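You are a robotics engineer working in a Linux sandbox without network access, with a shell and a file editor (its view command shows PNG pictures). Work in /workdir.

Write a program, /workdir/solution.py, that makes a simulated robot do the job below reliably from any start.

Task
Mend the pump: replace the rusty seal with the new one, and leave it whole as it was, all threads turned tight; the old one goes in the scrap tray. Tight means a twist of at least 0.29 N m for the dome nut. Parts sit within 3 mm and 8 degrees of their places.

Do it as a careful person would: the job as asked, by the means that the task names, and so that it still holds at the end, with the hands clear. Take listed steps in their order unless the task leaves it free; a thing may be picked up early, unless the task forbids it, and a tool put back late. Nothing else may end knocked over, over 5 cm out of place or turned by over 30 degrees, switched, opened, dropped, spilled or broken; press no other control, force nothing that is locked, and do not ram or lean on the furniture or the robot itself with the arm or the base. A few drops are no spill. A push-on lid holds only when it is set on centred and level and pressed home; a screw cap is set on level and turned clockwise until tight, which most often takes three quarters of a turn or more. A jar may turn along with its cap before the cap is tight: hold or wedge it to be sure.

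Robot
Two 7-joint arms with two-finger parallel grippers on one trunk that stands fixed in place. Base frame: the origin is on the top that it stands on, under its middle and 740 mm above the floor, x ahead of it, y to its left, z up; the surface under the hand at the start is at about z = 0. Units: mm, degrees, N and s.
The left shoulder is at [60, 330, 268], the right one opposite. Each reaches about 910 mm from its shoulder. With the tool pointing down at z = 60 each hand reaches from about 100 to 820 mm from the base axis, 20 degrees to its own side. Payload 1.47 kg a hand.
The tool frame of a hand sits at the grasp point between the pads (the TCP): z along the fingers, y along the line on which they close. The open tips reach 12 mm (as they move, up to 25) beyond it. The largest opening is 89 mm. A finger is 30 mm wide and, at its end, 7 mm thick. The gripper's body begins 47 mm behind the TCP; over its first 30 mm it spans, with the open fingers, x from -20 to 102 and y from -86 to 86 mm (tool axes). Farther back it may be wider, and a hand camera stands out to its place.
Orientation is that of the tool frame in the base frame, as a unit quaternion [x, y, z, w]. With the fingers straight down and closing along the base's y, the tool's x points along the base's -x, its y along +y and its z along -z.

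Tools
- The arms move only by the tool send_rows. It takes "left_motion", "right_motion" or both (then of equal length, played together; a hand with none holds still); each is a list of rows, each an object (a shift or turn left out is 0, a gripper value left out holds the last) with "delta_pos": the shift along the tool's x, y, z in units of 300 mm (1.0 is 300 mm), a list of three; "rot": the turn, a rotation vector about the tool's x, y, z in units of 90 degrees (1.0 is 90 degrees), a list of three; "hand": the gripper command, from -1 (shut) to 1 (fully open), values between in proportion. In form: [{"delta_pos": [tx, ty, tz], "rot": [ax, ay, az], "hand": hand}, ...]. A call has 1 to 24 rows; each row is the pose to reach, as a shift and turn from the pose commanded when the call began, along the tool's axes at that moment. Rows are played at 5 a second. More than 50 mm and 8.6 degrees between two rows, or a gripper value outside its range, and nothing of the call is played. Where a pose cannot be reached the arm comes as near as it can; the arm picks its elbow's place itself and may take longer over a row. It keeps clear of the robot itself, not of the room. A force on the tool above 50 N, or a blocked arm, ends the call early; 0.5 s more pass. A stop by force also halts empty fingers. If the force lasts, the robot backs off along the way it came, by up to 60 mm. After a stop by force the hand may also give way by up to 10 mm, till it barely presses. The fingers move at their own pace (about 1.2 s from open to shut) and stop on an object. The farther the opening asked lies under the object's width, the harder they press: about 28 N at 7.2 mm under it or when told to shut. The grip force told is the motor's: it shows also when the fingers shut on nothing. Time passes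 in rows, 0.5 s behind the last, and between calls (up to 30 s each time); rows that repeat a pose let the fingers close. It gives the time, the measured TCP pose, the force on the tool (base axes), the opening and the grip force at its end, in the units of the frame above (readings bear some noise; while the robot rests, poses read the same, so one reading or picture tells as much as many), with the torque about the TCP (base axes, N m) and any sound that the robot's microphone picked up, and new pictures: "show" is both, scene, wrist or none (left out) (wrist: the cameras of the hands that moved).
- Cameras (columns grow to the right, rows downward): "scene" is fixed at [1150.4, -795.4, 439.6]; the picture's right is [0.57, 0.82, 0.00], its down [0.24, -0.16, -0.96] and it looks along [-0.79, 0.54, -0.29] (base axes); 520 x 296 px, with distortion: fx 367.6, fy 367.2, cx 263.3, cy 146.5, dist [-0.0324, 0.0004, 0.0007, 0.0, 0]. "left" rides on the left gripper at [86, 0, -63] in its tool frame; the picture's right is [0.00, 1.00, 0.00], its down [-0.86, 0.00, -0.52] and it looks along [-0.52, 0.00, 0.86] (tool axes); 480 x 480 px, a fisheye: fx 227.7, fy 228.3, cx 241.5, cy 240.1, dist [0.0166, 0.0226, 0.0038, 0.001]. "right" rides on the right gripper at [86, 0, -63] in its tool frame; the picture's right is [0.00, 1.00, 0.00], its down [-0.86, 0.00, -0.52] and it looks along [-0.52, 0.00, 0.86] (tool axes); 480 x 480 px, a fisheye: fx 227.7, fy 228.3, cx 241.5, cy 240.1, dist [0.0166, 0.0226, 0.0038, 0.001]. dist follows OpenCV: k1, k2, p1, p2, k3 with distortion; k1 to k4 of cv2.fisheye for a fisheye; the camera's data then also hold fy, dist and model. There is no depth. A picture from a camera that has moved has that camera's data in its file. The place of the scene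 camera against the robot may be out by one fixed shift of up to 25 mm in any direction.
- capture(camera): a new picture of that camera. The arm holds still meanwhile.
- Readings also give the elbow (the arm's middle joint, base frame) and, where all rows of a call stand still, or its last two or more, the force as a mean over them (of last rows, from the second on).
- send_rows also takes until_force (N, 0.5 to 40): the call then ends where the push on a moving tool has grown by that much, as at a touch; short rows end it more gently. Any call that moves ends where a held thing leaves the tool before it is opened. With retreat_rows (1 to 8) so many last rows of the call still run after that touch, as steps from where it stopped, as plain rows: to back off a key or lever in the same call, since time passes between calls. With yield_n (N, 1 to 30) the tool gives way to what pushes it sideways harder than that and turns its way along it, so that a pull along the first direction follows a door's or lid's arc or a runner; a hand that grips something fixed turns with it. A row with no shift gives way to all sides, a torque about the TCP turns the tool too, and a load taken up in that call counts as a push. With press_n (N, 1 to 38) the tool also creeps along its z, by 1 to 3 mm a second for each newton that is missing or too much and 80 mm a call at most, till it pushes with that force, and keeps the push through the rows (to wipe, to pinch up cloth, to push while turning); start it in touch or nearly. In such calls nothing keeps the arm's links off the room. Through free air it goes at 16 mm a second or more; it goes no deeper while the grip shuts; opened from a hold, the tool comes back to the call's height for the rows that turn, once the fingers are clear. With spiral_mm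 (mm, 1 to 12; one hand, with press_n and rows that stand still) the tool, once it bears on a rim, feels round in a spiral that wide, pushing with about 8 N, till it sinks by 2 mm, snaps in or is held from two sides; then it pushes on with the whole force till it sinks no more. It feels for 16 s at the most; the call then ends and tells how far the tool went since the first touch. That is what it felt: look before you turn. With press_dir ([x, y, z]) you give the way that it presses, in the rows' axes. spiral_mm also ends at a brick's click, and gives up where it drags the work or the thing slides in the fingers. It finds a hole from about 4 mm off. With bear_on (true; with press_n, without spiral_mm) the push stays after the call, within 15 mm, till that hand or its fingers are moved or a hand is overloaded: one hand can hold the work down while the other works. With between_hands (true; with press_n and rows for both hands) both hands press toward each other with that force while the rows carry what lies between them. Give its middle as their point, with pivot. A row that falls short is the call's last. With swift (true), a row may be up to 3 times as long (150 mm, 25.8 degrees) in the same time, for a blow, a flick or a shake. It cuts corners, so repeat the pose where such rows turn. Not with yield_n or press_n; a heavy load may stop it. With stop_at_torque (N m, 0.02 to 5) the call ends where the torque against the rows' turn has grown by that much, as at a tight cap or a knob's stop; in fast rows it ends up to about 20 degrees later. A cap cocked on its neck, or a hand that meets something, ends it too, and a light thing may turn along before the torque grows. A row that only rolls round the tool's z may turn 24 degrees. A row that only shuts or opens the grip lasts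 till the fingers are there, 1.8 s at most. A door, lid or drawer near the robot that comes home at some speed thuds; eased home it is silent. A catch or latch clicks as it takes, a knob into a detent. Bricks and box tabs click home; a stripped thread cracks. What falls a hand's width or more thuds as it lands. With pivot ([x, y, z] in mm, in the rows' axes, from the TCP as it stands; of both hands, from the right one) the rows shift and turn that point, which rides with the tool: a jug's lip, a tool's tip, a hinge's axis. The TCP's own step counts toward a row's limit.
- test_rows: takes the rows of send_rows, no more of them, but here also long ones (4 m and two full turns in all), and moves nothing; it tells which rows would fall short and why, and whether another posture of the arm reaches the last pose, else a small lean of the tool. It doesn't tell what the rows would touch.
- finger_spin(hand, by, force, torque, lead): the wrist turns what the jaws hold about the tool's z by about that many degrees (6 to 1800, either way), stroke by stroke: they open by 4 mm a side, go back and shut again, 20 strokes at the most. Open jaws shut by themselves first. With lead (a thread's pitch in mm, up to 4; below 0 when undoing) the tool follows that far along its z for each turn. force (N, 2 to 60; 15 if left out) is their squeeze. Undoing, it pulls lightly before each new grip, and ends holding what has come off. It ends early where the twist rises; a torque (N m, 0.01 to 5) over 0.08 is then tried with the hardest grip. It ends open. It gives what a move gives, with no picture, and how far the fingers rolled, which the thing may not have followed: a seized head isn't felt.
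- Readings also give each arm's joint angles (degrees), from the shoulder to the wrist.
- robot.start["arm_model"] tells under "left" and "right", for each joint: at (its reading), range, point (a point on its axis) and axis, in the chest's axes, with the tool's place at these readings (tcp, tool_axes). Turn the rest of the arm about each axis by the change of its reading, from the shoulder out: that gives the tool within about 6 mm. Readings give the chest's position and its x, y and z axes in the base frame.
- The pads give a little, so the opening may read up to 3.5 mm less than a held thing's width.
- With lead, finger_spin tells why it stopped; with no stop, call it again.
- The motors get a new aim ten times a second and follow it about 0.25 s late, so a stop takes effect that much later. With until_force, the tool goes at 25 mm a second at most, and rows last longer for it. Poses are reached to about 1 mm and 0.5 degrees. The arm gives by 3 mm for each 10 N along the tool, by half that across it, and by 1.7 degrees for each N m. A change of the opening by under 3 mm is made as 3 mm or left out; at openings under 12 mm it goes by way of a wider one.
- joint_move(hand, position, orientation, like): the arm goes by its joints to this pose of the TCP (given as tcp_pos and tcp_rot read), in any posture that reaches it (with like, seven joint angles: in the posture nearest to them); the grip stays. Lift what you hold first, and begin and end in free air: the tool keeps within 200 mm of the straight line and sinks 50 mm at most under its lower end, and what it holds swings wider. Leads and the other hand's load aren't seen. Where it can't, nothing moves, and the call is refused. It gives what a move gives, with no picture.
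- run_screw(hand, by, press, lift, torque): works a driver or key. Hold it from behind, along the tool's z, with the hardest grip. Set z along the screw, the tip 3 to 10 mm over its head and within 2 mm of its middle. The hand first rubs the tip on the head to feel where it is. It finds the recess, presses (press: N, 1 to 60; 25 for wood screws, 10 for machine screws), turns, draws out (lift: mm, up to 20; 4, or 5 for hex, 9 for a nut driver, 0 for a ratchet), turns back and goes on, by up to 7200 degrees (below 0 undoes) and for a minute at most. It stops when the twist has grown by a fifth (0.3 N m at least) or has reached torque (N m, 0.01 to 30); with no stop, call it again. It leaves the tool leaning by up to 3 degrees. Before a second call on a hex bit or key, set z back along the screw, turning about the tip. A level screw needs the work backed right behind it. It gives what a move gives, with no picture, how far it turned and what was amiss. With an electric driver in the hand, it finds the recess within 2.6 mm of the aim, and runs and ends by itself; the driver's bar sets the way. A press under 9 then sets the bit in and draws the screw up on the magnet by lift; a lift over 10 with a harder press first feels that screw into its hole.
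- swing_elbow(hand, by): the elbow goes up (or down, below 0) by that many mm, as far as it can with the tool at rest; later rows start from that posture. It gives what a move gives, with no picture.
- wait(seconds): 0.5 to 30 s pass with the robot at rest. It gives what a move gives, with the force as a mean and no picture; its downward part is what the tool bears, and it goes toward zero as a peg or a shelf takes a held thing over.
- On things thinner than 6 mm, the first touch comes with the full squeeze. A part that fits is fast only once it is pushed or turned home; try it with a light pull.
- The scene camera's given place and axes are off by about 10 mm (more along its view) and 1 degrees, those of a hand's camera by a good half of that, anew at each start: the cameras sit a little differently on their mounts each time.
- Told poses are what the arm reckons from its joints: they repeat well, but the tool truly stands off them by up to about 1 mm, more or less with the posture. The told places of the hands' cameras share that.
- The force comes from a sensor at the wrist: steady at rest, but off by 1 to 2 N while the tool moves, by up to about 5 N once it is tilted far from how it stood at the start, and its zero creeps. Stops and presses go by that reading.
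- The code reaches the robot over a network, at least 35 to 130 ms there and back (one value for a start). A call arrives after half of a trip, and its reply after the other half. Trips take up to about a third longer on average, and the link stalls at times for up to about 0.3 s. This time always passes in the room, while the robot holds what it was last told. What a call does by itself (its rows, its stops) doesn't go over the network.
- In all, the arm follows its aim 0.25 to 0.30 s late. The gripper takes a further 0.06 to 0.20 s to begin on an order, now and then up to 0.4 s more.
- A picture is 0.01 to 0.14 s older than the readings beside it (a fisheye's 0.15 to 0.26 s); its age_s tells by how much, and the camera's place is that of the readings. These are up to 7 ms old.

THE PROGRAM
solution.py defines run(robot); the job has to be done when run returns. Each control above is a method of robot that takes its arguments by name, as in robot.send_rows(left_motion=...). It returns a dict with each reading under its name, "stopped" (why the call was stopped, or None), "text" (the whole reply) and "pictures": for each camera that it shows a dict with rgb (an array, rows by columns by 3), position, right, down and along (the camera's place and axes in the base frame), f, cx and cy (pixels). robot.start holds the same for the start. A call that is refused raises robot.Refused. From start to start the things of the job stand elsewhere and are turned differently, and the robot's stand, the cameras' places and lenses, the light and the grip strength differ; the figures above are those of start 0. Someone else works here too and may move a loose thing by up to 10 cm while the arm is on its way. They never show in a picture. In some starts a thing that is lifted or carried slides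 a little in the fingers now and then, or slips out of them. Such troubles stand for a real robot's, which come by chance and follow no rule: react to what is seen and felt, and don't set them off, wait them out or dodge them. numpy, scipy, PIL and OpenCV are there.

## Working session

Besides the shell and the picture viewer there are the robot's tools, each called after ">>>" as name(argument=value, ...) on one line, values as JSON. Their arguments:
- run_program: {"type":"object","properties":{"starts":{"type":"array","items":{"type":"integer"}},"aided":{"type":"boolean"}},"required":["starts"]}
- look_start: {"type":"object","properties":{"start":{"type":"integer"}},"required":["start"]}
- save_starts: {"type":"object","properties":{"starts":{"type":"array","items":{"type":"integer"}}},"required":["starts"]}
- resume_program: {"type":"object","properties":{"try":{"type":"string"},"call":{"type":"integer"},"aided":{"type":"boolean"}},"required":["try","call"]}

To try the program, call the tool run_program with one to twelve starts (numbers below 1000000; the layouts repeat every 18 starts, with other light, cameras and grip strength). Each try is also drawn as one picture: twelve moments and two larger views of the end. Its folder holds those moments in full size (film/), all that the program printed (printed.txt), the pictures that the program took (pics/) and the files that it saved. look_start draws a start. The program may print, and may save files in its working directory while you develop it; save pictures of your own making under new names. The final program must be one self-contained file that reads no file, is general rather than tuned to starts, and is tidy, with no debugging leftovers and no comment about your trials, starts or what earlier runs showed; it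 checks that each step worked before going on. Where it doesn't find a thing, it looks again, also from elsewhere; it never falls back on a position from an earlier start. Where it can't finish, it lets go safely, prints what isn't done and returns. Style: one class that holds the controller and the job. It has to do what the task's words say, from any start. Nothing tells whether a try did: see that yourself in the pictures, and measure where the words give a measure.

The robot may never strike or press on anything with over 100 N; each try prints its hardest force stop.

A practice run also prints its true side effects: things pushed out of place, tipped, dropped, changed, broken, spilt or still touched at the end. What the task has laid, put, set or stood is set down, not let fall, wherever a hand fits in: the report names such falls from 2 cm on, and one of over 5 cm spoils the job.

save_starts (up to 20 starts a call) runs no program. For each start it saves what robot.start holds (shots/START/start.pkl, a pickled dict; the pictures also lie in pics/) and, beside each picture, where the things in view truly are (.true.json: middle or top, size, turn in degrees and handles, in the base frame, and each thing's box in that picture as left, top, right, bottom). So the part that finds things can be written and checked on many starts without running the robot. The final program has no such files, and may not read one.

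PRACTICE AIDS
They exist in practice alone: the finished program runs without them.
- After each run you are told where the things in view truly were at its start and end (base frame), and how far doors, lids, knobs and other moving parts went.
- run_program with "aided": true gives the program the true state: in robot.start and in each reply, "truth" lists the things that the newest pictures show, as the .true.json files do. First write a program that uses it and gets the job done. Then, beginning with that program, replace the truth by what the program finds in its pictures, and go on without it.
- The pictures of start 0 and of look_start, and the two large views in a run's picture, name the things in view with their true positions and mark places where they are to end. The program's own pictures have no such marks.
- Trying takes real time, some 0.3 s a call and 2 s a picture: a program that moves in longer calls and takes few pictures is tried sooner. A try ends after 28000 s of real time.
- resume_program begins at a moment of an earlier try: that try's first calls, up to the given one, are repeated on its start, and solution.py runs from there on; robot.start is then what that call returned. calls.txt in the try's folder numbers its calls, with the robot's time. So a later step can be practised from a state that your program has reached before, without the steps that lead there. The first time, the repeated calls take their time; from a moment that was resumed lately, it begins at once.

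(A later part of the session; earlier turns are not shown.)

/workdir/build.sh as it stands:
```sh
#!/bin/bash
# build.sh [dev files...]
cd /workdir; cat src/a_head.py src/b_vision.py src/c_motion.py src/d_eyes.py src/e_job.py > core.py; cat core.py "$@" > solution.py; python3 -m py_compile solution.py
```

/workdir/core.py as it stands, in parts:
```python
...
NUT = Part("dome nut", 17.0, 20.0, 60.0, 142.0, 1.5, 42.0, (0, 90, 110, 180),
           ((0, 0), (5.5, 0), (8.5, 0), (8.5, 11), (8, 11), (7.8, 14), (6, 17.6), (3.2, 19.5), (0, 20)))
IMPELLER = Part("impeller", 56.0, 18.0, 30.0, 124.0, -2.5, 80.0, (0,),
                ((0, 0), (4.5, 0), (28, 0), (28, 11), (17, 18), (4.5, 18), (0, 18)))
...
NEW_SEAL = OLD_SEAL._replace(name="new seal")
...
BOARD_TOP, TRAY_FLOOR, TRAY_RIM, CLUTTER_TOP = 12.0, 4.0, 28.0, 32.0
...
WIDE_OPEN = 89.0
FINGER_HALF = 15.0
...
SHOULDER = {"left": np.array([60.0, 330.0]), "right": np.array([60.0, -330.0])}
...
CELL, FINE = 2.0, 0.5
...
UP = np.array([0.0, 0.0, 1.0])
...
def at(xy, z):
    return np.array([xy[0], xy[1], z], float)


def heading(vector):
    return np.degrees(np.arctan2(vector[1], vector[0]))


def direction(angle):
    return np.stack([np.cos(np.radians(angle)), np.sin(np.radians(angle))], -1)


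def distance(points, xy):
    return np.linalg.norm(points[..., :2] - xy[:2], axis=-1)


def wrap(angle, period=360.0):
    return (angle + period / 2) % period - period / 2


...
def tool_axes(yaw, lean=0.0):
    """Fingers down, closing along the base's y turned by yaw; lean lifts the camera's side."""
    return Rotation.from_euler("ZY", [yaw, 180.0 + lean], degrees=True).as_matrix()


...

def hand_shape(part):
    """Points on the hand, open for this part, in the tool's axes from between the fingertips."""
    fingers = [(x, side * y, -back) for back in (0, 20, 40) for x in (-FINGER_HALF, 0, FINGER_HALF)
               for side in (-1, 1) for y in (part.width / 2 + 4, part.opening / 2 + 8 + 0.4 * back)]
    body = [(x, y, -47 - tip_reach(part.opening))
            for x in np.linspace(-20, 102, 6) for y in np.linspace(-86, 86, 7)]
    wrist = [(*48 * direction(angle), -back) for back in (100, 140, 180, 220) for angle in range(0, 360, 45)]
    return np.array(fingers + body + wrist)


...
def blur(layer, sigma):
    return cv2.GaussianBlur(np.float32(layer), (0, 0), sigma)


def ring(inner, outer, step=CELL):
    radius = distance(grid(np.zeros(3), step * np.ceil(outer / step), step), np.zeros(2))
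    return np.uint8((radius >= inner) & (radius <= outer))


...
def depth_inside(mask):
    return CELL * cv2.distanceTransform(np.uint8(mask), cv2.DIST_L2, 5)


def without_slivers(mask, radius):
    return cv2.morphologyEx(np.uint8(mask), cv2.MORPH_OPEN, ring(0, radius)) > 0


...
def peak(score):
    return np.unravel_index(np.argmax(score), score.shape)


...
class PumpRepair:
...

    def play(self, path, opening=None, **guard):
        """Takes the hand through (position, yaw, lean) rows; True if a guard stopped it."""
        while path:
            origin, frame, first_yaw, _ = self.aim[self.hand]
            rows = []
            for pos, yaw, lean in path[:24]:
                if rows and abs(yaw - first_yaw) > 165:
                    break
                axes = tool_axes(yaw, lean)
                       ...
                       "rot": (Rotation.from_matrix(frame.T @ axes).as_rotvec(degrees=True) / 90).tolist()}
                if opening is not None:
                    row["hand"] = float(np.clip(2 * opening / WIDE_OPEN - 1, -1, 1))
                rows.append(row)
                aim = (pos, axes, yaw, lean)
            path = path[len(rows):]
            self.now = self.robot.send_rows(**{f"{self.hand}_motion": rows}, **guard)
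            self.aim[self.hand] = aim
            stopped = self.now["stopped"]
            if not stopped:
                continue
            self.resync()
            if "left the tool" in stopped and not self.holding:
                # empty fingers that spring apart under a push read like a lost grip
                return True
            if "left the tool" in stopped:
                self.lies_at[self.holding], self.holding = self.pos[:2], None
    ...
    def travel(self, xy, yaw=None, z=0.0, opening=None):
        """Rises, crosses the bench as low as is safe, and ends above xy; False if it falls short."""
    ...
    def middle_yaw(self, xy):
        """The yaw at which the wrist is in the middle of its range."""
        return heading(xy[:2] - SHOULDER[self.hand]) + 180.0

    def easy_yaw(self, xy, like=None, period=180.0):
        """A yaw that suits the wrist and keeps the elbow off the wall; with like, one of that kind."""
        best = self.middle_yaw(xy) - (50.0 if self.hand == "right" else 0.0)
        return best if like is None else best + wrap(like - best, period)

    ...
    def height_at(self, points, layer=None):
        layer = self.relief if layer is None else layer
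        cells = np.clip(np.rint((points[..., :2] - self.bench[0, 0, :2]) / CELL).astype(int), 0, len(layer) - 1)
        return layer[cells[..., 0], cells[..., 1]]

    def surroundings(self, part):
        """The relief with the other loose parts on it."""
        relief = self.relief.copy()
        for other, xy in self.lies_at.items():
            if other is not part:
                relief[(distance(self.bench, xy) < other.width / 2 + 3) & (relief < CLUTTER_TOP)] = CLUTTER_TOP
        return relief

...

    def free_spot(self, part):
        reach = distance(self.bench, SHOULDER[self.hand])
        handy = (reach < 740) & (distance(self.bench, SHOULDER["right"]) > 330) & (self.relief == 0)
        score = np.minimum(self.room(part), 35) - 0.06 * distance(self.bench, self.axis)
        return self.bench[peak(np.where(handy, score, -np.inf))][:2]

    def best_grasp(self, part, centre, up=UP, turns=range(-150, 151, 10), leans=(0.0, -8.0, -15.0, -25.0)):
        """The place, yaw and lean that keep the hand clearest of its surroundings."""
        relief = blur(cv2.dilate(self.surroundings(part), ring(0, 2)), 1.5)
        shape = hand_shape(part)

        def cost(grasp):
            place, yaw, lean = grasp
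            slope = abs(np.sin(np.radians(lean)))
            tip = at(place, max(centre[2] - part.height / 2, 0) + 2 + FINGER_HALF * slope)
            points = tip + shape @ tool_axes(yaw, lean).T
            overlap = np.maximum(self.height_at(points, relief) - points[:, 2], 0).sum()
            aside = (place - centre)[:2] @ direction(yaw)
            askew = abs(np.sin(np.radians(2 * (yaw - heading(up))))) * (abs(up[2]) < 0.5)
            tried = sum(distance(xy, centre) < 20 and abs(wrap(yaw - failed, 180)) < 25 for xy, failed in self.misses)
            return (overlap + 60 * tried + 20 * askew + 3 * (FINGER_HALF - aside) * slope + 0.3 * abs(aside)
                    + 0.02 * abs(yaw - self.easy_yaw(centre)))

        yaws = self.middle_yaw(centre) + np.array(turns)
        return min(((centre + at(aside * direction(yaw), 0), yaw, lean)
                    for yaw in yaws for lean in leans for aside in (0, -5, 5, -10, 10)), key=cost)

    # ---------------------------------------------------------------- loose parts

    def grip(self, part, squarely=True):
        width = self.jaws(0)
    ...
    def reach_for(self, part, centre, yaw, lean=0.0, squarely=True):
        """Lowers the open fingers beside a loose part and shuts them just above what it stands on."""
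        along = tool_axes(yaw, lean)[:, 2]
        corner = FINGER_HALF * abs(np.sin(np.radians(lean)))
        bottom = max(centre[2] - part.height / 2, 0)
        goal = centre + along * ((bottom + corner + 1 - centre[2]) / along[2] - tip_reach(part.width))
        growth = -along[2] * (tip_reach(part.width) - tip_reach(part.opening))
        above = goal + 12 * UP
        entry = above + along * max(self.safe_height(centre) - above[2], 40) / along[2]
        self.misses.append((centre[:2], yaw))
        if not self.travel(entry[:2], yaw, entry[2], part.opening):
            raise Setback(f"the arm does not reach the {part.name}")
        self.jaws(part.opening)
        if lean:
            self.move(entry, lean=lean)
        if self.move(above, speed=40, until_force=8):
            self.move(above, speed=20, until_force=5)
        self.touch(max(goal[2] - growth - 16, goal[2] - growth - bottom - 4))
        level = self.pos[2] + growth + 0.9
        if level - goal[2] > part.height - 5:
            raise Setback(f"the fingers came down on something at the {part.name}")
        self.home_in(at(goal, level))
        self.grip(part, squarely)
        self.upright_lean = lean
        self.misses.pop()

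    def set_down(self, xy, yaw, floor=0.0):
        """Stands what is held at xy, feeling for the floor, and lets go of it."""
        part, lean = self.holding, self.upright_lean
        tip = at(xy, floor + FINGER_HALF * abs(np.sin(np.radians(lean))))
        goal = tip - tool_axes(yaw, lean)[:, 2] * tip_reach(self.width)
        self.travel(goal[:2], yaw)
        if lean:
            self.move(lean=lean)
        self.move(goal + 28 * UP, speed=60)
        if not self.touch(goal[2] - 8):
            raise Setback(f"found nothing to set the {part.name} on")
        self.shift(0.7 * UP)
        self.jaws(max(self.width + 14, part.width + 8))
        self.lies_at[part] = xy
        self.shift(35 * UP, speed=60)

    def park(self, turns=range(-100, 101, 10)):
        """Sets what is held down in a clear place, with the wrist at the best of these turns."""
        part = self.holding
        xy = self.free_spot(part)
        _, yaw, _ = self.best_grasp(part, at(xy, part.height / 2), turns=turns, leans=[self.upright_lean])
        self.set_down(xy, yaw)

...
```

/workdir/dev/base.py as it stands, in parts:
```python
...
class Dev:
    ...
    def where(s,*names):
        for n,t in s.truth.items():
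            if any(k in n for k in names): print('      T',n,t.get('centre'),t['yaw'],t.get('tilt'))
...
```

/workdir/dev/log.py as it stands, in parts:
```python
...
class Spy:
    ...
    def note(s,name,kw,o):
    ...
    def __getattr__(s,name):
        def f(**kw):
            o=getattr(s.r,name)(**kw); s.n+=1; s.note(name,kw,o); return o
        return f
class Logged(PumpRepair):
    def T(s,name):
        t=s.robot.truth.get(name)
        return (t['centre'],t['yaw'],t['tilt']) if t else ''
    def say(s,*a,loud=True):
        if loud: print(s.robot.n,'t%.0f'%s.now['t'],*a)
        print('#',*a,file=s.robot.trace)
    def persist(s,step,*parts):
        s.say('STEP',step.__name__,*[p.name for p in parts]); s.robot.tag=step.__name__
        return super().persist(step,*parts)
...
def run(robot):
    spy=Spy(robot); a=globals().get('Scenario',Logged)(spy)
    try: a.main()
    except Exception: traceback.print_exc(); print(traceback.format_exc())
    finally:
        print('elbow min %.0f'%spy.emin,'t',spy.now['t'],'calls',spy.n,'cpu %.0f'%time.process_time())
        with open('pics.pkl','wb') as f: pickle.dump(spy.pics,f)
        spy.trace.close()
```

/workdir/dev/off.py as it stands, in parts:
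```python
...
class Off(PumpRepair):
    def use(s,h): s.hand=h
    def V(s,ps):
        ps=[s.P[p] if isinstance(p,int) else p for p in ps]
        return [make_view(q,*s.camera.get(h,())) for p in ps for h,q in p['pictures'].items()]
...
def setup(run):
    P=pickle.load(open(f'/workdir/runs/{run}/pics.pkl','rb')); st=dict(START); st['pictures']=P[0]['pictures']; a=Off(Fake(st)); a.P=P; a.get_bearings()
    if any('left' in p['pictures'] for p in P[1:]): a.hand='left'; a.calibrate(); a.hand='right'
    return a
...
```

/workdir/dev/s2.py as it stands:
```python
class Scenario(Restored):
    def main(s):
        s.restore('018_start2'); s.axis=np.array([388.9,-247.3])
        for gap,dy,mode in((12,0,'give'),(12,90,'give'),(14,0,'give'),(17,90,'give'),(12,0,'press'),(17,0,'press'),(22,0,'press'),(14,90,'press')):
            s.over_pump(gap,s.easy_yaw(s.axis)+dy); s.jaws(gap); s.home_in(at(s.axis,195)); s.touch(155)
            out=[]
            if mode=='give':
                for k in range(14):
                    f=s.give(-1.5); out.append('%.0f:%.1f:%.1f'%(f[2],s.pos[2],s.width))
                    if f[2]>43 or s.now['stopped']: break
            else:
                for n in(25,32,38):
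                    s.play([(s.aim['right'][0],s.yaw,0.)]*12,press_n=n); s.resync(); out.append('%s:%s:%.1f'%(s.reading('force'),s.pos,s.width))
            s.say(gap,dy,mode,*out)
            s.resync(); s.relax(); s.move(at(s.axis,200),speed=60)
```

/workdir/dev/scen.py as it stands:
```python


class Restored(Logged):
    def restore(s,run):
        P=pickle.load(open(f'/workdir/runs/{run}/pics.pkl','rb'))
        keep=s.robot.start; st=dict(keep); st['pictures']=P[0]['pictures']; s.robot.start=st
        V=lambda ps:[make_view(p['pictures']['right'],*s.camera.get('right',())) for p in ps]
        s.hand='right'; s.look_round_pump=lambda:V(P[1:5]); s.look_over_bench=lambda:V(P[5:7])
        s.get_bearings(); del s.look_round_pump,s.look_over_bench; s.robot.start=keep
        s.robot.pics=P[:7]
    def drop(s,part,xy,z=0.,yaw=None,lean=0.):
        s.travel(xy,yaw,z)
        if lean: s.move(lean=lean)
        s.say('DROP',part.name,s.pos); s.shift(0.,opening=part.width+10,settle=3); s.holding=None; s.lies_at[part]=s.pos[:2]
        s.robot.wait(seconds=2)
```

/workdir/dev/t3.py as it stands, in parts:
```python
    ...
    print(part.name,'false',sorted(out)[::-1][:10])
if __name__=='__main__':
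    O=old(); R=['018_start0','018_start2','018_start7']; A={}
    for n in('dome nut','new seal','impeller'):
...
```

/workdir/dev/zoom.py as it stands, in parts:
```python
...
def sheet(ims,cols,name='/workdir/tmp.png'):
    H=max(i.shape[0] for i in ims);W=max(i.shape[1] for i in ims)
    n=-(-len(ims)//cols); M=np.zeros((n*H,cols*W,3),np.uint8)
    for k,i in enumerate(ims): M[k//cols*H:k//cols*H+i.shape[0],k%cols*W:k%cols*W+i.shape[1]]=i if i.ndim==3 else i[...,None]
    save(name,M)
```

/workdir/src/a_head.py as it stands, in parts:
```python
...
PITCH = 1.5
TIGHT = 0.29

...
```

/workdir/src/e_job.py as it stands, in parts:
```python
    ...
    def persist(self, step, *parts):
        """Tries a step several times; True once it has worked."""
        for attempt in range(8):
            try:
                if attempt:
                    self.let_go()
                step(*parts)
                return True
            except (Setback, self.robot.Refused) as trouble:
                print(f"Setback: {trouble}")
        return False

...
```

>>> resume_program(try="018_start7", call=83, aided=true)

```text
start 7: the program ran to its end; ended at 478 s after 96 calls; force stops 0; side effects: none; picture: runs/022_start7/film.png
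truly, at the start (base frame, mm): new seal middle [276.0, -90.0, 15.0], turned -29.0 degrees; impeller middle [389.0, -247.0, 133.0], turned 135.0 degrees; dome nut middle [389.0, -247.0, 152.0], turned 135.0 degrees; rusty seal middle [389.0, -247.0, 115.0], turned 135.0 degrees; scrap tray top [537.0, -481.0, 4.0], turned 135.0 degrees; leaflet middle [434.0, -691.0, 133.0], turned 142.0 degrees; scrap tray middle [537.0, -481.0, 14.0], turned 135.0 degrees; coolant pump middle [389.0, -247.0, 76.0], turned 135.0 degrees; spares board middle [188.0, -63.0, 6.0], turned 146.0 degrees
truly, at the end (base frame, mm): new seal middle [276.0, -90.0, 15.0], turned -29.0 degrees; impeller middle [389.0, -247.0, 133.0], turned 135.0 degrees; dome nut middle [414.0, 26.0, 9.0], turned -88.0 degrees; rusty seal middle [389.0, -247.0, 115.0], turned 135.0 degrees; scrap tray top [537.0, -481.0, 4.0], turned 135.0 degrees; spares board middle [188.0, -63.0, 6.0], turned 146.0 degrees; coolant pump middle [389.0, -247.0, 76.0], turned 135.0 degrees; pump spanner middle [601.0, -328.0, 25.0], turned 124.0 degrees; spanner rest middle [601.0, -328.0, 11.0], turned 124.0 degrees
0 t304 axis [ 388.9 -247.8] yaw 44.6 ([389.0, -247.0, 76.0], 135.0, 0) seal [280. -92.] tray [ 531.5 -476.5]
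0 t304 STEP take dome nut
6 t317 locate dome nut right [378. -21.  10.] [0. 0. 1.] 4.2 ([378.0, -20.0, 10.0], -6.0, 0)
24 t349 DROP dome nut [ 374.3 -199.6  199.7]
   ! 25 heard: thud
26 t350 STEP take dome nut
51 t401 locate dome nut right [ 355.5 -125.     9. ] [0. 0. 1.] 3.1 ([356.0, -125.0, 10.0], -23.0, 0)
51 t401 reach dome nut [ 355.5 -125.     9. ] 235 0.0
59 t419 w 19.1 [ 355.4 -125.    27.4]
59 t419 set_down dome nut [378. -20.] 174 0.0
74 t446 locate dome nut right [379.  -20.5  10. ] [0. 0. 1.] 4.3 ([379.0, -20.0, 10.0], -79.0, 0)
   ! 96 stopped in row 10 (right hand): the held thing left the tool; the commanded pose is now the measured one
Traceback (most recent call last):
  File "solution.py", line 1207, in run
    try: a.main()
         ~~~~~~^^
  File "solution.py", line 1233, in main
    s.drop(NUT,np.array(xy,float),z,lean=lean)
    ~~~~~~^^^^^^^^^^^^^^^^^^^^^^^^^^^^^^^^^^^^
  File "solution.py", line 1224, in drop
    s.travel(xy,yaw,z)
    ~~~~~~~~^^^^^^^^^^
  File "solution.py", line 402, in travel
    self.move(start, lean=0.0, speed=speed / 2)
    ~~~~~~~~~^^^^^^^^^^^^^^^^^^^^^^^^^^^^^^^^^^
  File "solution.py", line 371, in move
    return self.play(path + path[-1:] * settle, opening, **guard)
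           ~~~~~~~~~^^^^^^^^^^^^^^^^^^^^^^^^^^^^^^^^^^^^^^^^^^^^^
  File "solution.py", line 353, in play
    raise Setback(stopped)
<run_path>.Setback: stopped in row 10 (right hand): the held thing left the tool; the commanded pose is now the measured one
Traceback (most recent call last):
  File "solution.py", line 1207, in run
    try: a.main()
         ~~~~~~^^
  File "solution.py", line 1233, in main
    s.drop(NUT,np.array(xy,float),z,lean=lean)
    ~~~~~~^^^^^^^^^^^^^^^^^^^^^^^^^^^^^^^^^^^^
  File "solution.py", line 1224, in drop
    s.travel(xy,yaw,z)
    ~~~~~~~~^^^^^^^^^^
  File "solution.py", line 402, in travel
    self.move(start, lean=0.0, speed=speed / 2)
    ~~~~~~~~~^^^^^^^^^^^^^^^^^^^^^^^^^^^^^^^^^^
  File "solution.py", line 371, in move
    return self.play(path + path[-1:] * settle, opening, **guard)
           ~~~~~~~~~^^^^^^^^^^^^^^^^^^^^^^^^^^^^^^^^^^^^^^^^^^^^^
  File "solution.py", line 353, in play
    raise Setback(stopped)
<run_path>.Setback: stopped in row 10 (right hand): the held thing left the tool; the commanded pose is now the measured one

elbow min -320 t 478.3 calls 96 cpu 14
```

```bash
cd /workdir && python3 - <<'EOF'
from dev.ed import *
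cut('d_eyes','    def free_spot(','    def best_grasp(','''    def free_spot(self, part):
        """A roomy place on the bare bench, near the pump and well away from the bench's edge."""
        reach = distance(self.bench, SHOULDER[self.hand])
        handy = (reach < 740) & (distance(self.bench, SHOULDER["right"]) > 330) & (self.relief == 0)
        inland = depth_inside(~without_slivers(self.relief == CLUTTER_TOP, 60))
        room = self.room(part)
        score = (np.minimum(5 * room - 40, np.minimum(0.5 * room, 15)) + 0.3 * np.minimum(inland, 170)
                 - 0.05 * distance(self.bench, self.axis))
        return self.bench[peak(np.where(handy, score, -np.inf))][:2]

''')
EOF
./build.sh; cat > dev/t4.py <<'EOF'
from dev.off import *
import dev.t2 as t2
from dev.data import RUNS
def show(a,name):
    im=cv2.applyColorMap(np.uint8(np.clip(a.relief**.5*20,0,255)),cv2.COLORMAP_TURBO)[...,::-1].copy()
    px=lambda xy:tuple(np.int32((xy[:2]-a.bench[0,0,:2])/CELL)[::-1].tolist()); out=[]
    if NEW_SEAL in a.lies_at: cv2.circle(im,px(a.lies_at[NEW_SEAL]),8,(0,255,0),1)
    for p in (NUT,IMPELLER):
        a.lies_at[p]=xy=a.free_spot(p); cv2.circle(im,px(xy),int(p.width/4),(255,255,255),1); out.append('%s edge %.0f room %.0f'%(xy,330-xy.sum()*.707,a.height_at(xy,a.room(p))))
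    for h,c in(('right',(255,0,255)),('left',(255,255,0))):
        a.hand=h; xy=a.free_spot(NEW_SEAL); cv2.circle(im,px(xy),8,c,1); out.append('%s %.0f'%(xy,330-xy.sum()*.707))
    cv2.putText(im,name,(3,14),0,.5,(255,255,255),1); print(name,*out)
    return im
if __name__=='__main__':
    runs=sys.argv[1:]
    if runs: sheet([show(setup(r),r) for r in runs],4)
    else: sheet([show(setup(r),r) for r in('018_start0','018_start2','018_start7')]+[show(t2.setup(r),str(r)) for r in(1,3,5,6,10,12)],3)
EOF
python3 -m dev.t4
```

```text
018_start0 [ 712. -478.] edge 165 room 30 [300.  58.] edge 77 room 26 [ 664. -424.] 160 [376. -26.] 83
018_start2 [278. -52.] edge 170 room 30 [ 728. -498.] edge 167 room 30 [ 568. -350.] 176 [224. -18.] 184
018_start7 [ 556. -360.] edge 191 room 9 [ 774. -474.] edge 118 room 30 [ 696. -494.] 187 [350. -54.] 121
1 [ 368. -466.] edge 399 room 30 [ 592. -330.] edge 145 room 27 [ 654. -404.] 153 [194.  96.] 125
3 [190.  38.] edge 169 room 12 [168. 116.] edge 129 room 19 [ 608. -228.] 61 [248. 110.] 77
5 [ 642. -406.] edge 163 room 23 [194.  96.] edge 125 room 30 [366. -28.] 91 [366. -28.] 91
6 [ 590. -344.] edge 156 room 30 [ 666. -394.] edge 138 room 25 [194.  96.] 125 [194.  96.] 125
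10 [292. -68.] edge 172 room 11 [204.  60.] edge 143 room 30 [296.  16.] 109 [296.  16.] 109
12 [306. -40.] edge 142 room 30 [202.  72.] edge 136 room 30 [254.   2.] 149 [254.   2.] 149
```

View /workdir/tmp.png

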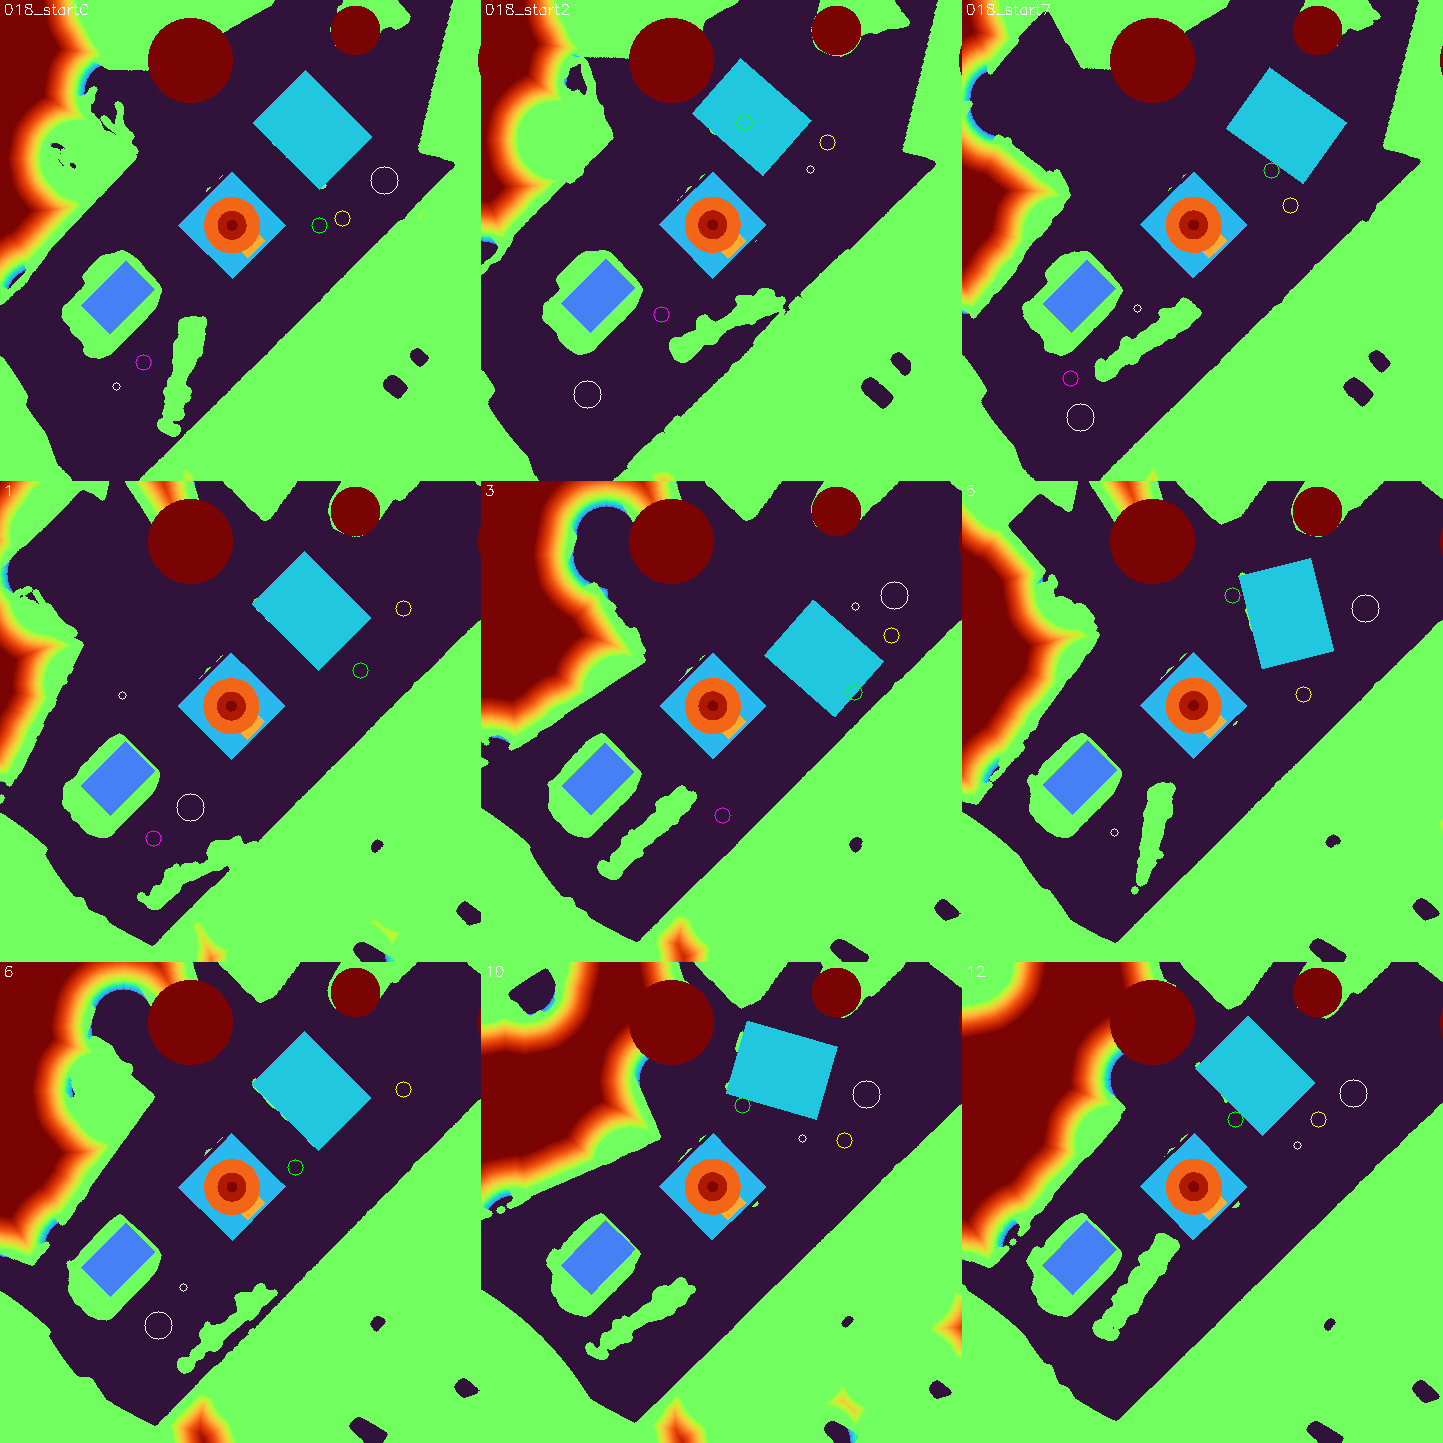

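```bash
cd /workdir && python3 - <<'EOF'
from dev.ed import *
sub('d_eyes','''        room = self.room(part)
        score = (np.minimum(5 * room - 40, np.minimum(0.5 * room, 15)) + 0.3 * np.minimum(inland, 170)
                 - 0.05 * distance(self.bench, self.axis))
''','''        room = np.minimum(self.room(part), 80 if self.upright_lean > 0 else 60 - part.opening / 2)
        score = (np.minimum(5 * room - 40, 0.6 * room) + 0.3 * np.minimum(inland, 150)
                 - 0.04 * distance(self.bench, self.axis))
''')
EOF
cat > dev/s3.py <<'EOF'
class Scenario(Restored):
    def main(s):
        s.restore('018_start7'); first=True
        origin,frame,y0,_=s.aim['right']
        for xy in((712,-478),(774,-474),(736,-540),(590,-344),(368,-466),(278,-52),(340,-20),(190,38),(204,90),(400,-40)):
            xy=np.array(xy,float); out=[]
            for turn in range(-100,101,20):
                yaw=s.middle_yaw(xy)+turn; tip=at(xy,13.5); g=tip-tool_axes(yaw,64)[:,2]*25
                path=[(origin,(y0+yaw)/2,0),(at(g,100),yaw,0),(at(g,100),yaw,64),(g,yaw,64),(g+35*UP,yaw,64),(g+105*UP,yaw,64),(g+105*UP,yaw,0)]
                rows=[{"delta_pos":(frame.T@(p-origin)/300).tolist(),"rot":(Rotation.from_matrix(frame.T@tool_axes(y,l)).as_rotvec(degrees=True)/90).tolist()} for p,y,l in path]
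                r=s.robot.r.test_rows(right_motion=rows)
                if first: print(r); first=False
                t=r['text']; out.append((turn,'ok') if 'short' not in t or 'no row' in t.lower() else (turn,t[:130]))
            print(xy,[o[0] for o in out if o[1]=='ok']); 
            for o in out:
                if o[1]!='ok': print('    ',*o)
EOF
./build.sh dev/log.py dev/scen.py dev/s3.py
```

```text
(no output)
```

>>> resume_program(try="018_start7", call=83, aided=true)

```text
start 7: the program ran to its end; ended at 313 s after 110 calls; force stops 0; side effects: none; picture: runs/023_start7/film.png
truly, at the start (base frame, mm): new seal middle [276.0, -90.0, 15.0], turned -29.0 degrees; impeller middle [389.0, -247.0, 133.0], turned 135.0 degrees; dome nut middle [389.0, -247.0, 152.0], turned 135.0 degrees; rusty seal middle [389.0, -247.0, 115.0], turned 135.0 degrees; scrap tray top [537.0, -481.0, 4.0], turned 135.0 degrees; leaflet middle [434.0, -691.0, 133.0], turned 142.0 degrees; scrap tray middle [537.0, -481.0, 14.0], turned 135.0 degrees; coolant pump middle [389.0, -247.0, 76.0], turned 135.0 degrees; spares board middle [188.0, -63.0, 6.0], turned 146.0 degrees
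truly, at the end (base frame, mm): new seal middle [276.0, -90.0, 15.0], turned -29.0 degrees; impeller middle [389.0, -247.0, 133.0], turned 135.0 degrees; dome nut middle [378.0, -20.0, 10.0], turned -6.0 degrees; rusty seal middle [389.0, -247.0, 115.0], turned 135.0 degrees; scrap tray top [537.0, -481.0, 4.0], turned 135.0 degrees; coolant pump middle [389.0, -247.0, 76.0], turned 135.0 degrees; pump spanner middle [601.0, -328.0, 25.0], turned 124.0 degrees; spanner rest middle [601.0, -328.0, 11.0], turned 124.0 degrees; spares board middle [188.0, -63.0, 6.0], turned 146.0 degrees; scrap tray middle [537.0, -481.0, 14.0], turned 135.0 degrees
nd would fall short: row 3, 4, 5, 6, 7 (row 3: the arm would meet the robot's body; short by 0.0 mm and 6.0 degrees; anoth
[278. -52.] [-100, -80, -40, -20, 20, 40, 60, 80]
     -60 right hand would fall short: row 4, 5 (row 4: the arm would meet the robot's body; short by 60.0 mm and 0.0 degrees; another postu
     0 right hand would fall short: row 4, 5 (row 4: joint 5 at its end (1 is at the shoulder); short by 75.0 mm and 3.0 degrees; another
     100 right hand would fall short: row 2, 3, 4, 5, 6, 7 (row 2: the arm would meet the robot's body; short by 24.0 mm and 28.0 degrees; 
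[340. -20.] [-100, -80, -60, -40, -20, 0, 20, 40, 60, 80]
     100 right hand would fall short: row 2, 3, 4, 5, 6, 7 (row 2: the arm would meet the robot's body; short by 28.0 mm and 32.0 degrees; 
[190.  38.] [-100, -20, 20, 40, 60]
     -80 right hand would fall short: row 3, 4, 5, 6, 7 (row 3: the arm would meet the robot's body; short by 0.0 mm and 16.0 degrees; anot
     -60 right hand would fall short: row 3, 4, 5, 6, 7 (row 3: the arm would meet the robot's body; short by 0.0 mm and 24.0 degrees; anot
     -40 right hand would fall short: row 4, 5 (row 4: the arm would meet the robot's body; short by 41.0 mm and 0.0 degrees; another postu
     0 right hand would fall short: row 4, 5 (row 4: joint 6 at its end (1 is at the shoulder); short by 63.0 mm and 0.0 degrees; another
     80 right hand would fall short: row 2, 3, 4, 5, 6, 7 (row 2: the arm would meet the robot's body; short by 58.0 mm and 45.0 degrees; 
     100 right hand would fall short: row 2, 3, 4, 5, 6, 7 (row 2: the arm would meet the robot's body; short by 39.0 mm and 29.0 degrees; 
[204.  90.] [-80, -20, 0, 20, 40, 60]
     -100 right hand would fall short: row 3, 4, 5, 6, 7 (row 3: the arm would meet the other arm; short by 0.0 mm and 27.0 degrees; another
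     -60 right hand would fall short: row 3, 4, 5, 6, 7 (row 3: the arm would meet the robot's body; short by 0.0 mm and 14.0 degrees; anot
     -40 right hand would fall short: row 3, 4, 5, 6, 7 (row 3: the arm would meet the robot's body; short by 0.0 mm and 12.0 degrees; anot
     80 right hand would fall short: row 2, 3, 4, 5, 6, 7 (row 2: the arm would meet the robot's body; short by 71.0 mm and 50.0 degrees; 
     100 right hand would fall short: row 2, 3, 4, 5, 6, 7 (row 2: the arm would meet the robot's body; short by 51.0 mm and 35.0 degrees; 
[400. -40.] [-100, -80, -60, -40, -20, 0, 20, 40, 60, 80, 100]
elbow min -276 t 303.9 calls 0 cpu 4
```

```bash
cd /workdir; cut -c1-420 runs/023_start7/printed.txt | head -3; grep -v '^ ' runs/023_start7/printed.txt | tail -12 | cut -c1-120; grep '^ ' runs/023_start7/printed.txt | head -24 | cut -c1-140
```

```text
0 t304 axis [ 388.9 -247.8] yaw 44.6 ([389.0, -247.0, 76.0], 135.0, 0) seal [280. -92.] tray [ 531.5 -476.5]
{'stopped': None, 'text': 'right hand would fall short: row 3, 4, 5, 6, 7 (row 3: the arm is stretched; short by 1.0 mm and 22.0 degrees; another posture of the arm reaches the last pose)', 'right hand would fall short': 'row 3, 4, 5, 6, 7 (row 3: the arm is stretched; short by 1.0 mm and 22.0 degrees; another posture of the arm reaches the last pose)', 'truth': [{'name': 'new seal', 'centre': [276.0, -90.0, 15.0], '
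[ 712. -478.] [-80, -60, -40, -20, 0, 20, 40, 60, 80]
{'stopped': None, 'text': 'right hand would fall short: row 3, 4, 5, 6, 7 (row 3: the arm is stretched; short by 1.0 mm 
[ 712. -478.] [-80, -60, -40, -20, 0, 20, 40, 60, 80]
[ 774. -474.] [-60, -40, -20, 0, 20, 40, 60]
[ 736. -540.] [-80, -60, -40, -20, 0, 20, 40, 60, 80]
[ 590. -344.] [-100, -80, -60, -40, -20, 0, 20, 40, 60, 80, 100]
[ 368. -466.] [-100, -80, -60, -40, 20, 40, 60, 80, 100]
[278. -52.] [-100, -80, -40, -20, 20, 40, 60, 80]
[340. -20.] [-100, -80, -60, -40, -20, 0, 20, 40, 60, 80]
[190.  38.] [-100, -20, 20, 40, 60]
[204.  90.] [-80, -20, 0, 20, 40, 60]
[400. -40.] [-100, -80, -60, -40, -20, 0, 20, 40, 60, 80, 100]
elbow min -276 t 303.9 calls 0 cpu 4
     -100 right hand would fall short: row 3, 4, 5, 6, 7 (row 3: the arm is stretched; short by 1.0 mm and 22.0 degrees; another posture of 
     100 right hand would fall short: row 3, 4, 5, 6, 7 (row 3: the arm is stretched; short by 2.0 mm and 23.0 degrees; another posture of 
     -100 right hand would fall short: row 2, 3, 4, 5, 6, 7 (row 2: the arm is stretched; short by 14.0 mm and 1.0 degrees; no clear posture
     -80 right hand would fall short: row 2, 3, 4, 5, 6, 7 (row 2: the arm is stretched; short by 5.0 mm and 0.0 degrees; no clear posture 
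     80 right hand would fall short: row 2, 3, 4, 5, 6, 7 (row 2: the arm is stretched; short by 4.0 mm and 0.0 degrees; no clear posture 
     100 right hand would fall short: row 2, 3, 4, 5, 6, 7 (row 2: the arm is stretched; short by 13.0 mm and 2.0 degrees; no clear posture
     -100 right hand would fall short: row 3, 4, 5, 6, 7 (row 3: the arm is stretched; short by 1.0 mm and 58.0 degrees; another posture of 
     100 right hand would fall short: row 3, 4, 5, 6, 7 (row 3: the arm is stretched; short by 2.0 mm and 64.0 degrees; another posture of 
     -20 right hand would fall short: row 4 (row 4: joint 7 at its end (1 is at the shoulder); short by 27.0 mm and 0.0 degrees; another po
     0 right hand would fall short: row 3, 4, 5, 6, 7 (row 3: the arm would meet the robot's body; short by 0.0 mm and 6.0 degrees; anoth
     -60 right hand would fall short: row 4, 5 (row 4: the arm would meet the robot's body; short by 60.0 mm and 0.0 degrees; another postu
     0 right hand would fall short: row 4, 5 (row 4: joint 5 at its end (1 is at the shoulder); short by 75.0 mm and 3.0 degrees; another
     100 right hand would fall short: row 2, 3, 4, 5, 6, 7 (row 2: the arm would meet the robot's body; short by 24.0 mm and 28.0 degrees; 
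     100 right hand would fall short: row 2, 3, 4, 5, 6, 7 (row 2: the arm would meet the robot's body; short by 28.0 mm and 32.0 degrees; 
     -80 right hand would fall short: row 3, 4, 5, 6, 7 (row 3: the arm would meet the robot's body; short by 0.0 mm and 16.0 degrees; anot
     -60 right hand would fall short: row 3, 4, 5, 6, 7 (row 3: the arm would meet the robot's body; short by 0.0 mm and 24.0 degrees; anot
     -40 right hand would fall short: row 4, 5 (row 4: the arm would meet the robot's body; short by 41.0 mm and 0.0 degrees; another postu
     0 right hand would fall short: row 4, 5 (row 4: joint 6 at its end (1 is at the shoulder); short by 63.0 mm and 0.0 degrees; another
     80 right hand would fall short: row 2, 3, 4, 5, 6, 7 (row 2: the arm would meet the robot's body; short by 58.0 mm and 45.0 degrees; 
     100 right hand would fall short: row 2, 3, 4, 5, 6, 7 (row 2: the arm would meet the robot's body; short by 39.0 mm and 29.0 degrees; 
     -100 right hand would fall short: row 3, 4, 5, 6, 7 (row 3: the arm would meet the other arm; short by 0.0 mm and 27.0 degrees; another
     -60 right hand would fall short: row 3, 4, 5, 6, 7 (row 3: the arm would meet the robot's body; short by 0.0 mm and 14.0 degrees; anot
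     -40 right hand would fall short: row 3, 4, 5, 6, 7 (row 3: the arm would meet the robot's body; short by 0.0 mm and 12.0 degrees; anot
     80 right hand would fall short: row 2, 3, 4, 5, 6, 7 (row 2: the arm would meet the robot's body; short by 71.0 mm and 50.0 degrees; 
```

```bash
cd /workdir && python3 - <<'EOF'
from dev.ed import *
cut('c_motion','    def play(','            stopped = self.now["stopped"]','''    def row(self, pos, yaw, lean, opening=None):
        origin, frame = self.aim[self.hand][:2]
        row = {"delta_pos": (frame.T @ (pos - origin) / 300).tolist(),
               "rot": (Rotation.from_matrix(frame.T @ tool_axes(yaw, lean)).as_rotvec(degrees=True) / 90).tolist()}
        if opening is not None:
            row["hand"] = float(np.clip(2 * opening / WIDE_OPEN - 1, -1, 1))
        return row

    def reachable(self, pos, yaw, lean):
        """Whether the arm can come down to this pose from above."""
        start, above = self.aim[self.hand][0], pos + 80 * UP
        path = [((start + above) / 2, (self.yaw + yaw) / 2, 0), (above, yaw, 0), (above, yaw, lean), (pos, yaw, lean)]
        verdict = self.robot.test_rows(**{f"{self.hand}_motion": [self.row(*pose) for pose in path]})
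        return "would fall short" not in verdict["text"]

    def play(self, path, opening=None, **guard):
        """Takes the hand through (position, yaw, lean) rows; True if a guard stopped it."""
        while path:
            rows = []
            while path and len(rows) < 24 and (not rows or abs(path[0][1] - self.yaw) < 165):
                pos, yaw, lean = path.pop(0)
                rows.append(self.row(pos, yaw, lean, opening))
            self.now = self.robot.send_rows(**{f"{self.hand}_motion": rows}, **guard)
            self.aim[self.hand] = (pos, tool_axes(yaw, lean), yaw, lean)
''')
cut('d_eyes','    def best_grasp(',None,'''    def best_grasp(self, part, centre, up=UP, turns=range(-150, 151, 10), leans=(0.0, -8.0, -15.0, -25.0)):
        """The place, yaw and lean within the arm's reach that keep the hand clearest of its surroundings."""
        relief = blur(cv2.dilate(self.surroundings(part), ring(0, 2)), 1.5)
        shape, floor = hand_shape(part), max(centre[2] - part.height / 2, 0)

        def cost(aside, yaw, lean):
            points = tips_at(centre[:2] + aside * direction(yaw), floor + 2, lean) + shape @ tool_axes(yaw, lean).T
            overlap = np.maximum(self.height_at(points, relief) - points[:, 2], 0).sum()
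            shallow = (FINGER_HALF - aside) * abs(np.sin(np.radians(lean)))
            askew = abs(np.sin(np.radians(2 * (yaw - heading(up))))) * (abs(up[2]) < 0.5)
            tried = sum(distance(xy, centre) < 20 and abs(wrap(yaw - failed, 180)) < 25 for xy, failed in self.misses)
            return (overlap + 60 * tried + 20 * askew + 3 * shallow + 0.3 * abs(aside)
                    + 0.02 * abs(yaw - self.easy_yaw(centre)))

        grasps = sorted(min((cost(aside, yaw, lean), aside, yaw, lean) for aside in (0, -5, 5, -10, 10))
                        for yaw in self.middle_yaw(centre) + np.array(turns) for lean in leans)
        for _, aside, yaw, lean in grasps:
            if self.reachable(tips_at(centre, floor, lean) - 24 * tool_axes(yaw, lean)[:, 2], yaw, lean):
                break
        else:
            _, aside, yaw, lean = grasps[0]
        return centre + at(aside * direction(yaw), 0), yaw, lean

''')
sub('a_head','''def hand_shape(part):''','''def tips_at(xy, floor, lean):
    """The point between the fingertips when their lower corners are on the floor."""
    return at(xy, floor + FINGER_HALF * abs(np.sin(np.radians(lean))))


def hand_shape(part):''')
sub('e_job','''        tip = at(xy, floor + FINGER_HALF * abs(np.sin(np.radians(lean))))
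        goal = tip - tool_axes''','''        goal = tips_at(xy, floor, lean) - tool_axes''')
sub('e_job','''        corner = FINGER_HALF * abs(np.sin(np.radians(lean)))
''','')
sub('e_job','''(bottom + corner + 1 - centre[2])''','''(tips_at(centre, bottom + 1, lean)[2] - centre[2])''')
EOF
python3 - <<'EOF'
p='/workdir/dev/log.py'; s=open(p).read()
s=s.replace("o=getattr(s.r,name)(**kw); s.n+=1; s.note(name,kw,o); return o","o=getattr(s.r,name)(**kw)\n            if name=='test_rows':\n                print('#  test',o['text'][:120].replace('\\n',' '),file=s.trace); return o\n            s.n+=1; s.note(name,kw,o); return o")
s=s.replace("except Exception: traceback.print_exc(); print","except Exception: print")
open(p,'w').write(s)
p='/workdir/dev/off.py'; s=open(p).read()
s=s.replace("    def use(s,h): s.hand=h\n","    def use(s,h): s.hand=h\n    def reachable(s,*a): return True\n"); open(p,'w').write(s)
p='/workdir/dev/scen.py'; s=open(p).read()
s=s.replace("        s.travel(xy,yaw,z)\n","        try: s.travel(xy,yaw,z)\n        except Setback: s.say('REAL SLIP',s.pos); return\n"); open(p,'w').write(s)
EOF
cat > dev/s1.py <<'EOF'
class Scenario(Restored):
    def main(s):
        s.restore('018_start7'); s.lies_at[NUT]=np.array([378.,-20.]); s.axis=np.array([389.,-247.3])
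        for xy,z,lean in (((389,-247),200,0),((410,-265),200,0),((440,-300),200,0),((700,-480),80,35),((430,-230),200,0),((520,-350),150,0),((420,-290),200,0)):
            if not s.persist(s.take,NUT): return
            s.drop(NUT,np.array(xy,float),z,lean=lean)
        s.persist(s.take,NUT); s.park()
EOF
./build.sh dev/log.py dev/scen.py dev/s1.py
```

```text
(no output)
```

>>> resume_program(try="018_start7", call=83, aided=true)

```text
start 7: the program ran to its end; ended at 795 s after 316 calls; force stops 0; side effects: none; picture: runs/024_start7/film.png
truly, at the start (base frame, mm): new seal middle [276.0, -90.0, 15.0], turned -29.0 degrees; impeller middle [389.0, -247.0, 133.0], turned 135.0 degrees; dome nut middle [389.0, -247.0, 152.0], turned 135.0 degrees; rusty seal middle [389.0, -247.0, 115.0], turned 135.0 degrees; scrap tray top [537.0, -481.0, 4.0], turned 135.0 degrees; leaflet middle [434.0, -691.0, 133.0], turned 142.0 degrees; scrap tray middle [537.0, -481.0, 14.0], turned 135.0 degrees; coolant pump middle [389.0, -247.0, 76.0], turned 135.0 degrees; spares board middle [188.0, -63.0, 6.0], turned 146.0 degrees
truly, at the end (base frame, mm): new seal middle [276.0, -90.0, 15.0], turned -29.0 degrees; impeller middle [389.0, -247.0, 133.0], turned 135.0 degrees; dome nut middle [389.0, -247.0, 161.0], turned -4.0 degrees; rusty seal middle [389.0, -247.0, 115.0], turned 135.0 degrees; scrap tray top [537.0, -481.0, 4.0], turned 135.0 degrees; spares board middle [188.0, -63.0, 6.0], turned 146.0 degrees
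0 t304 axis [ 388.9 -247.8] yaw 44.6 ([389.0, -247.0, 76.0], 135.0, 0) seal [280. -92.] tray [ 531.5 -476.5]
0 t304 STEP take dome nut
6 t317 locate dome nut right [378. -21.  10.] [0. 0. 1.] 4.0 ([378.0, -20.0, 10.0], -6.0, 0)
27 t353 DROP dome nut [ 389.9 -247.3  199.4]
29 t355 STEP take dome nut
Setback: the dome nut is not in sight
Setback: the dome nut is not in sight
Setback: the dome nut is not in sight
Setback: the dome nut is not in sight
Setback: the dome nut is not in sight
Setback: the dome nut is not in sight
Setback: the dome nut is not in sight
Setback: the dome nut is not in sight
elbow min -322 t 795.3 calls 257 cpu 60
```

```bash
cd /workdir && cat > dev/s1.py <<'EOF'
class Scenario(Restored):
    def main(s):
        s.restore('018_start7'); s.lies_at[NUT]=np.array([378.,-20.]); s.axis=np.array([389.,-247.3]); s.as_found[NUT.seat]=0.
        for xy,z,lean in (((389,-247),200,0),((410,-265),200,0),((440,-300),200,0),((700,-480),80,35),((430,-230),200,0),((520,-350),150,0),((420,-290),200,0)):
            if not s.persist(s.take,NUT): return
            s.drop(NUT,np.array(xy,float),z,lean=lean)
            if xy[0]<420 and not s.persist(s.take_off,NUT): return
        s.persist(s.take,NUT); s.park()
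EOF
sed -i 's/for attempt in range(8)/for attempt in range(ATTEMPTS)/' src/e_job.py; sed -i 's/^TIGHT = 0.29/TIGHT = 0.29\nATTEMPTS = 8/' src/a_head.py; sed -i 's/^class Restored/ATTEMPTS=5\nclass Restored/' dev/scen.py
./build.sh dev/log.py dev/scen.py dev/s1.py
```

```text
(no output)
```

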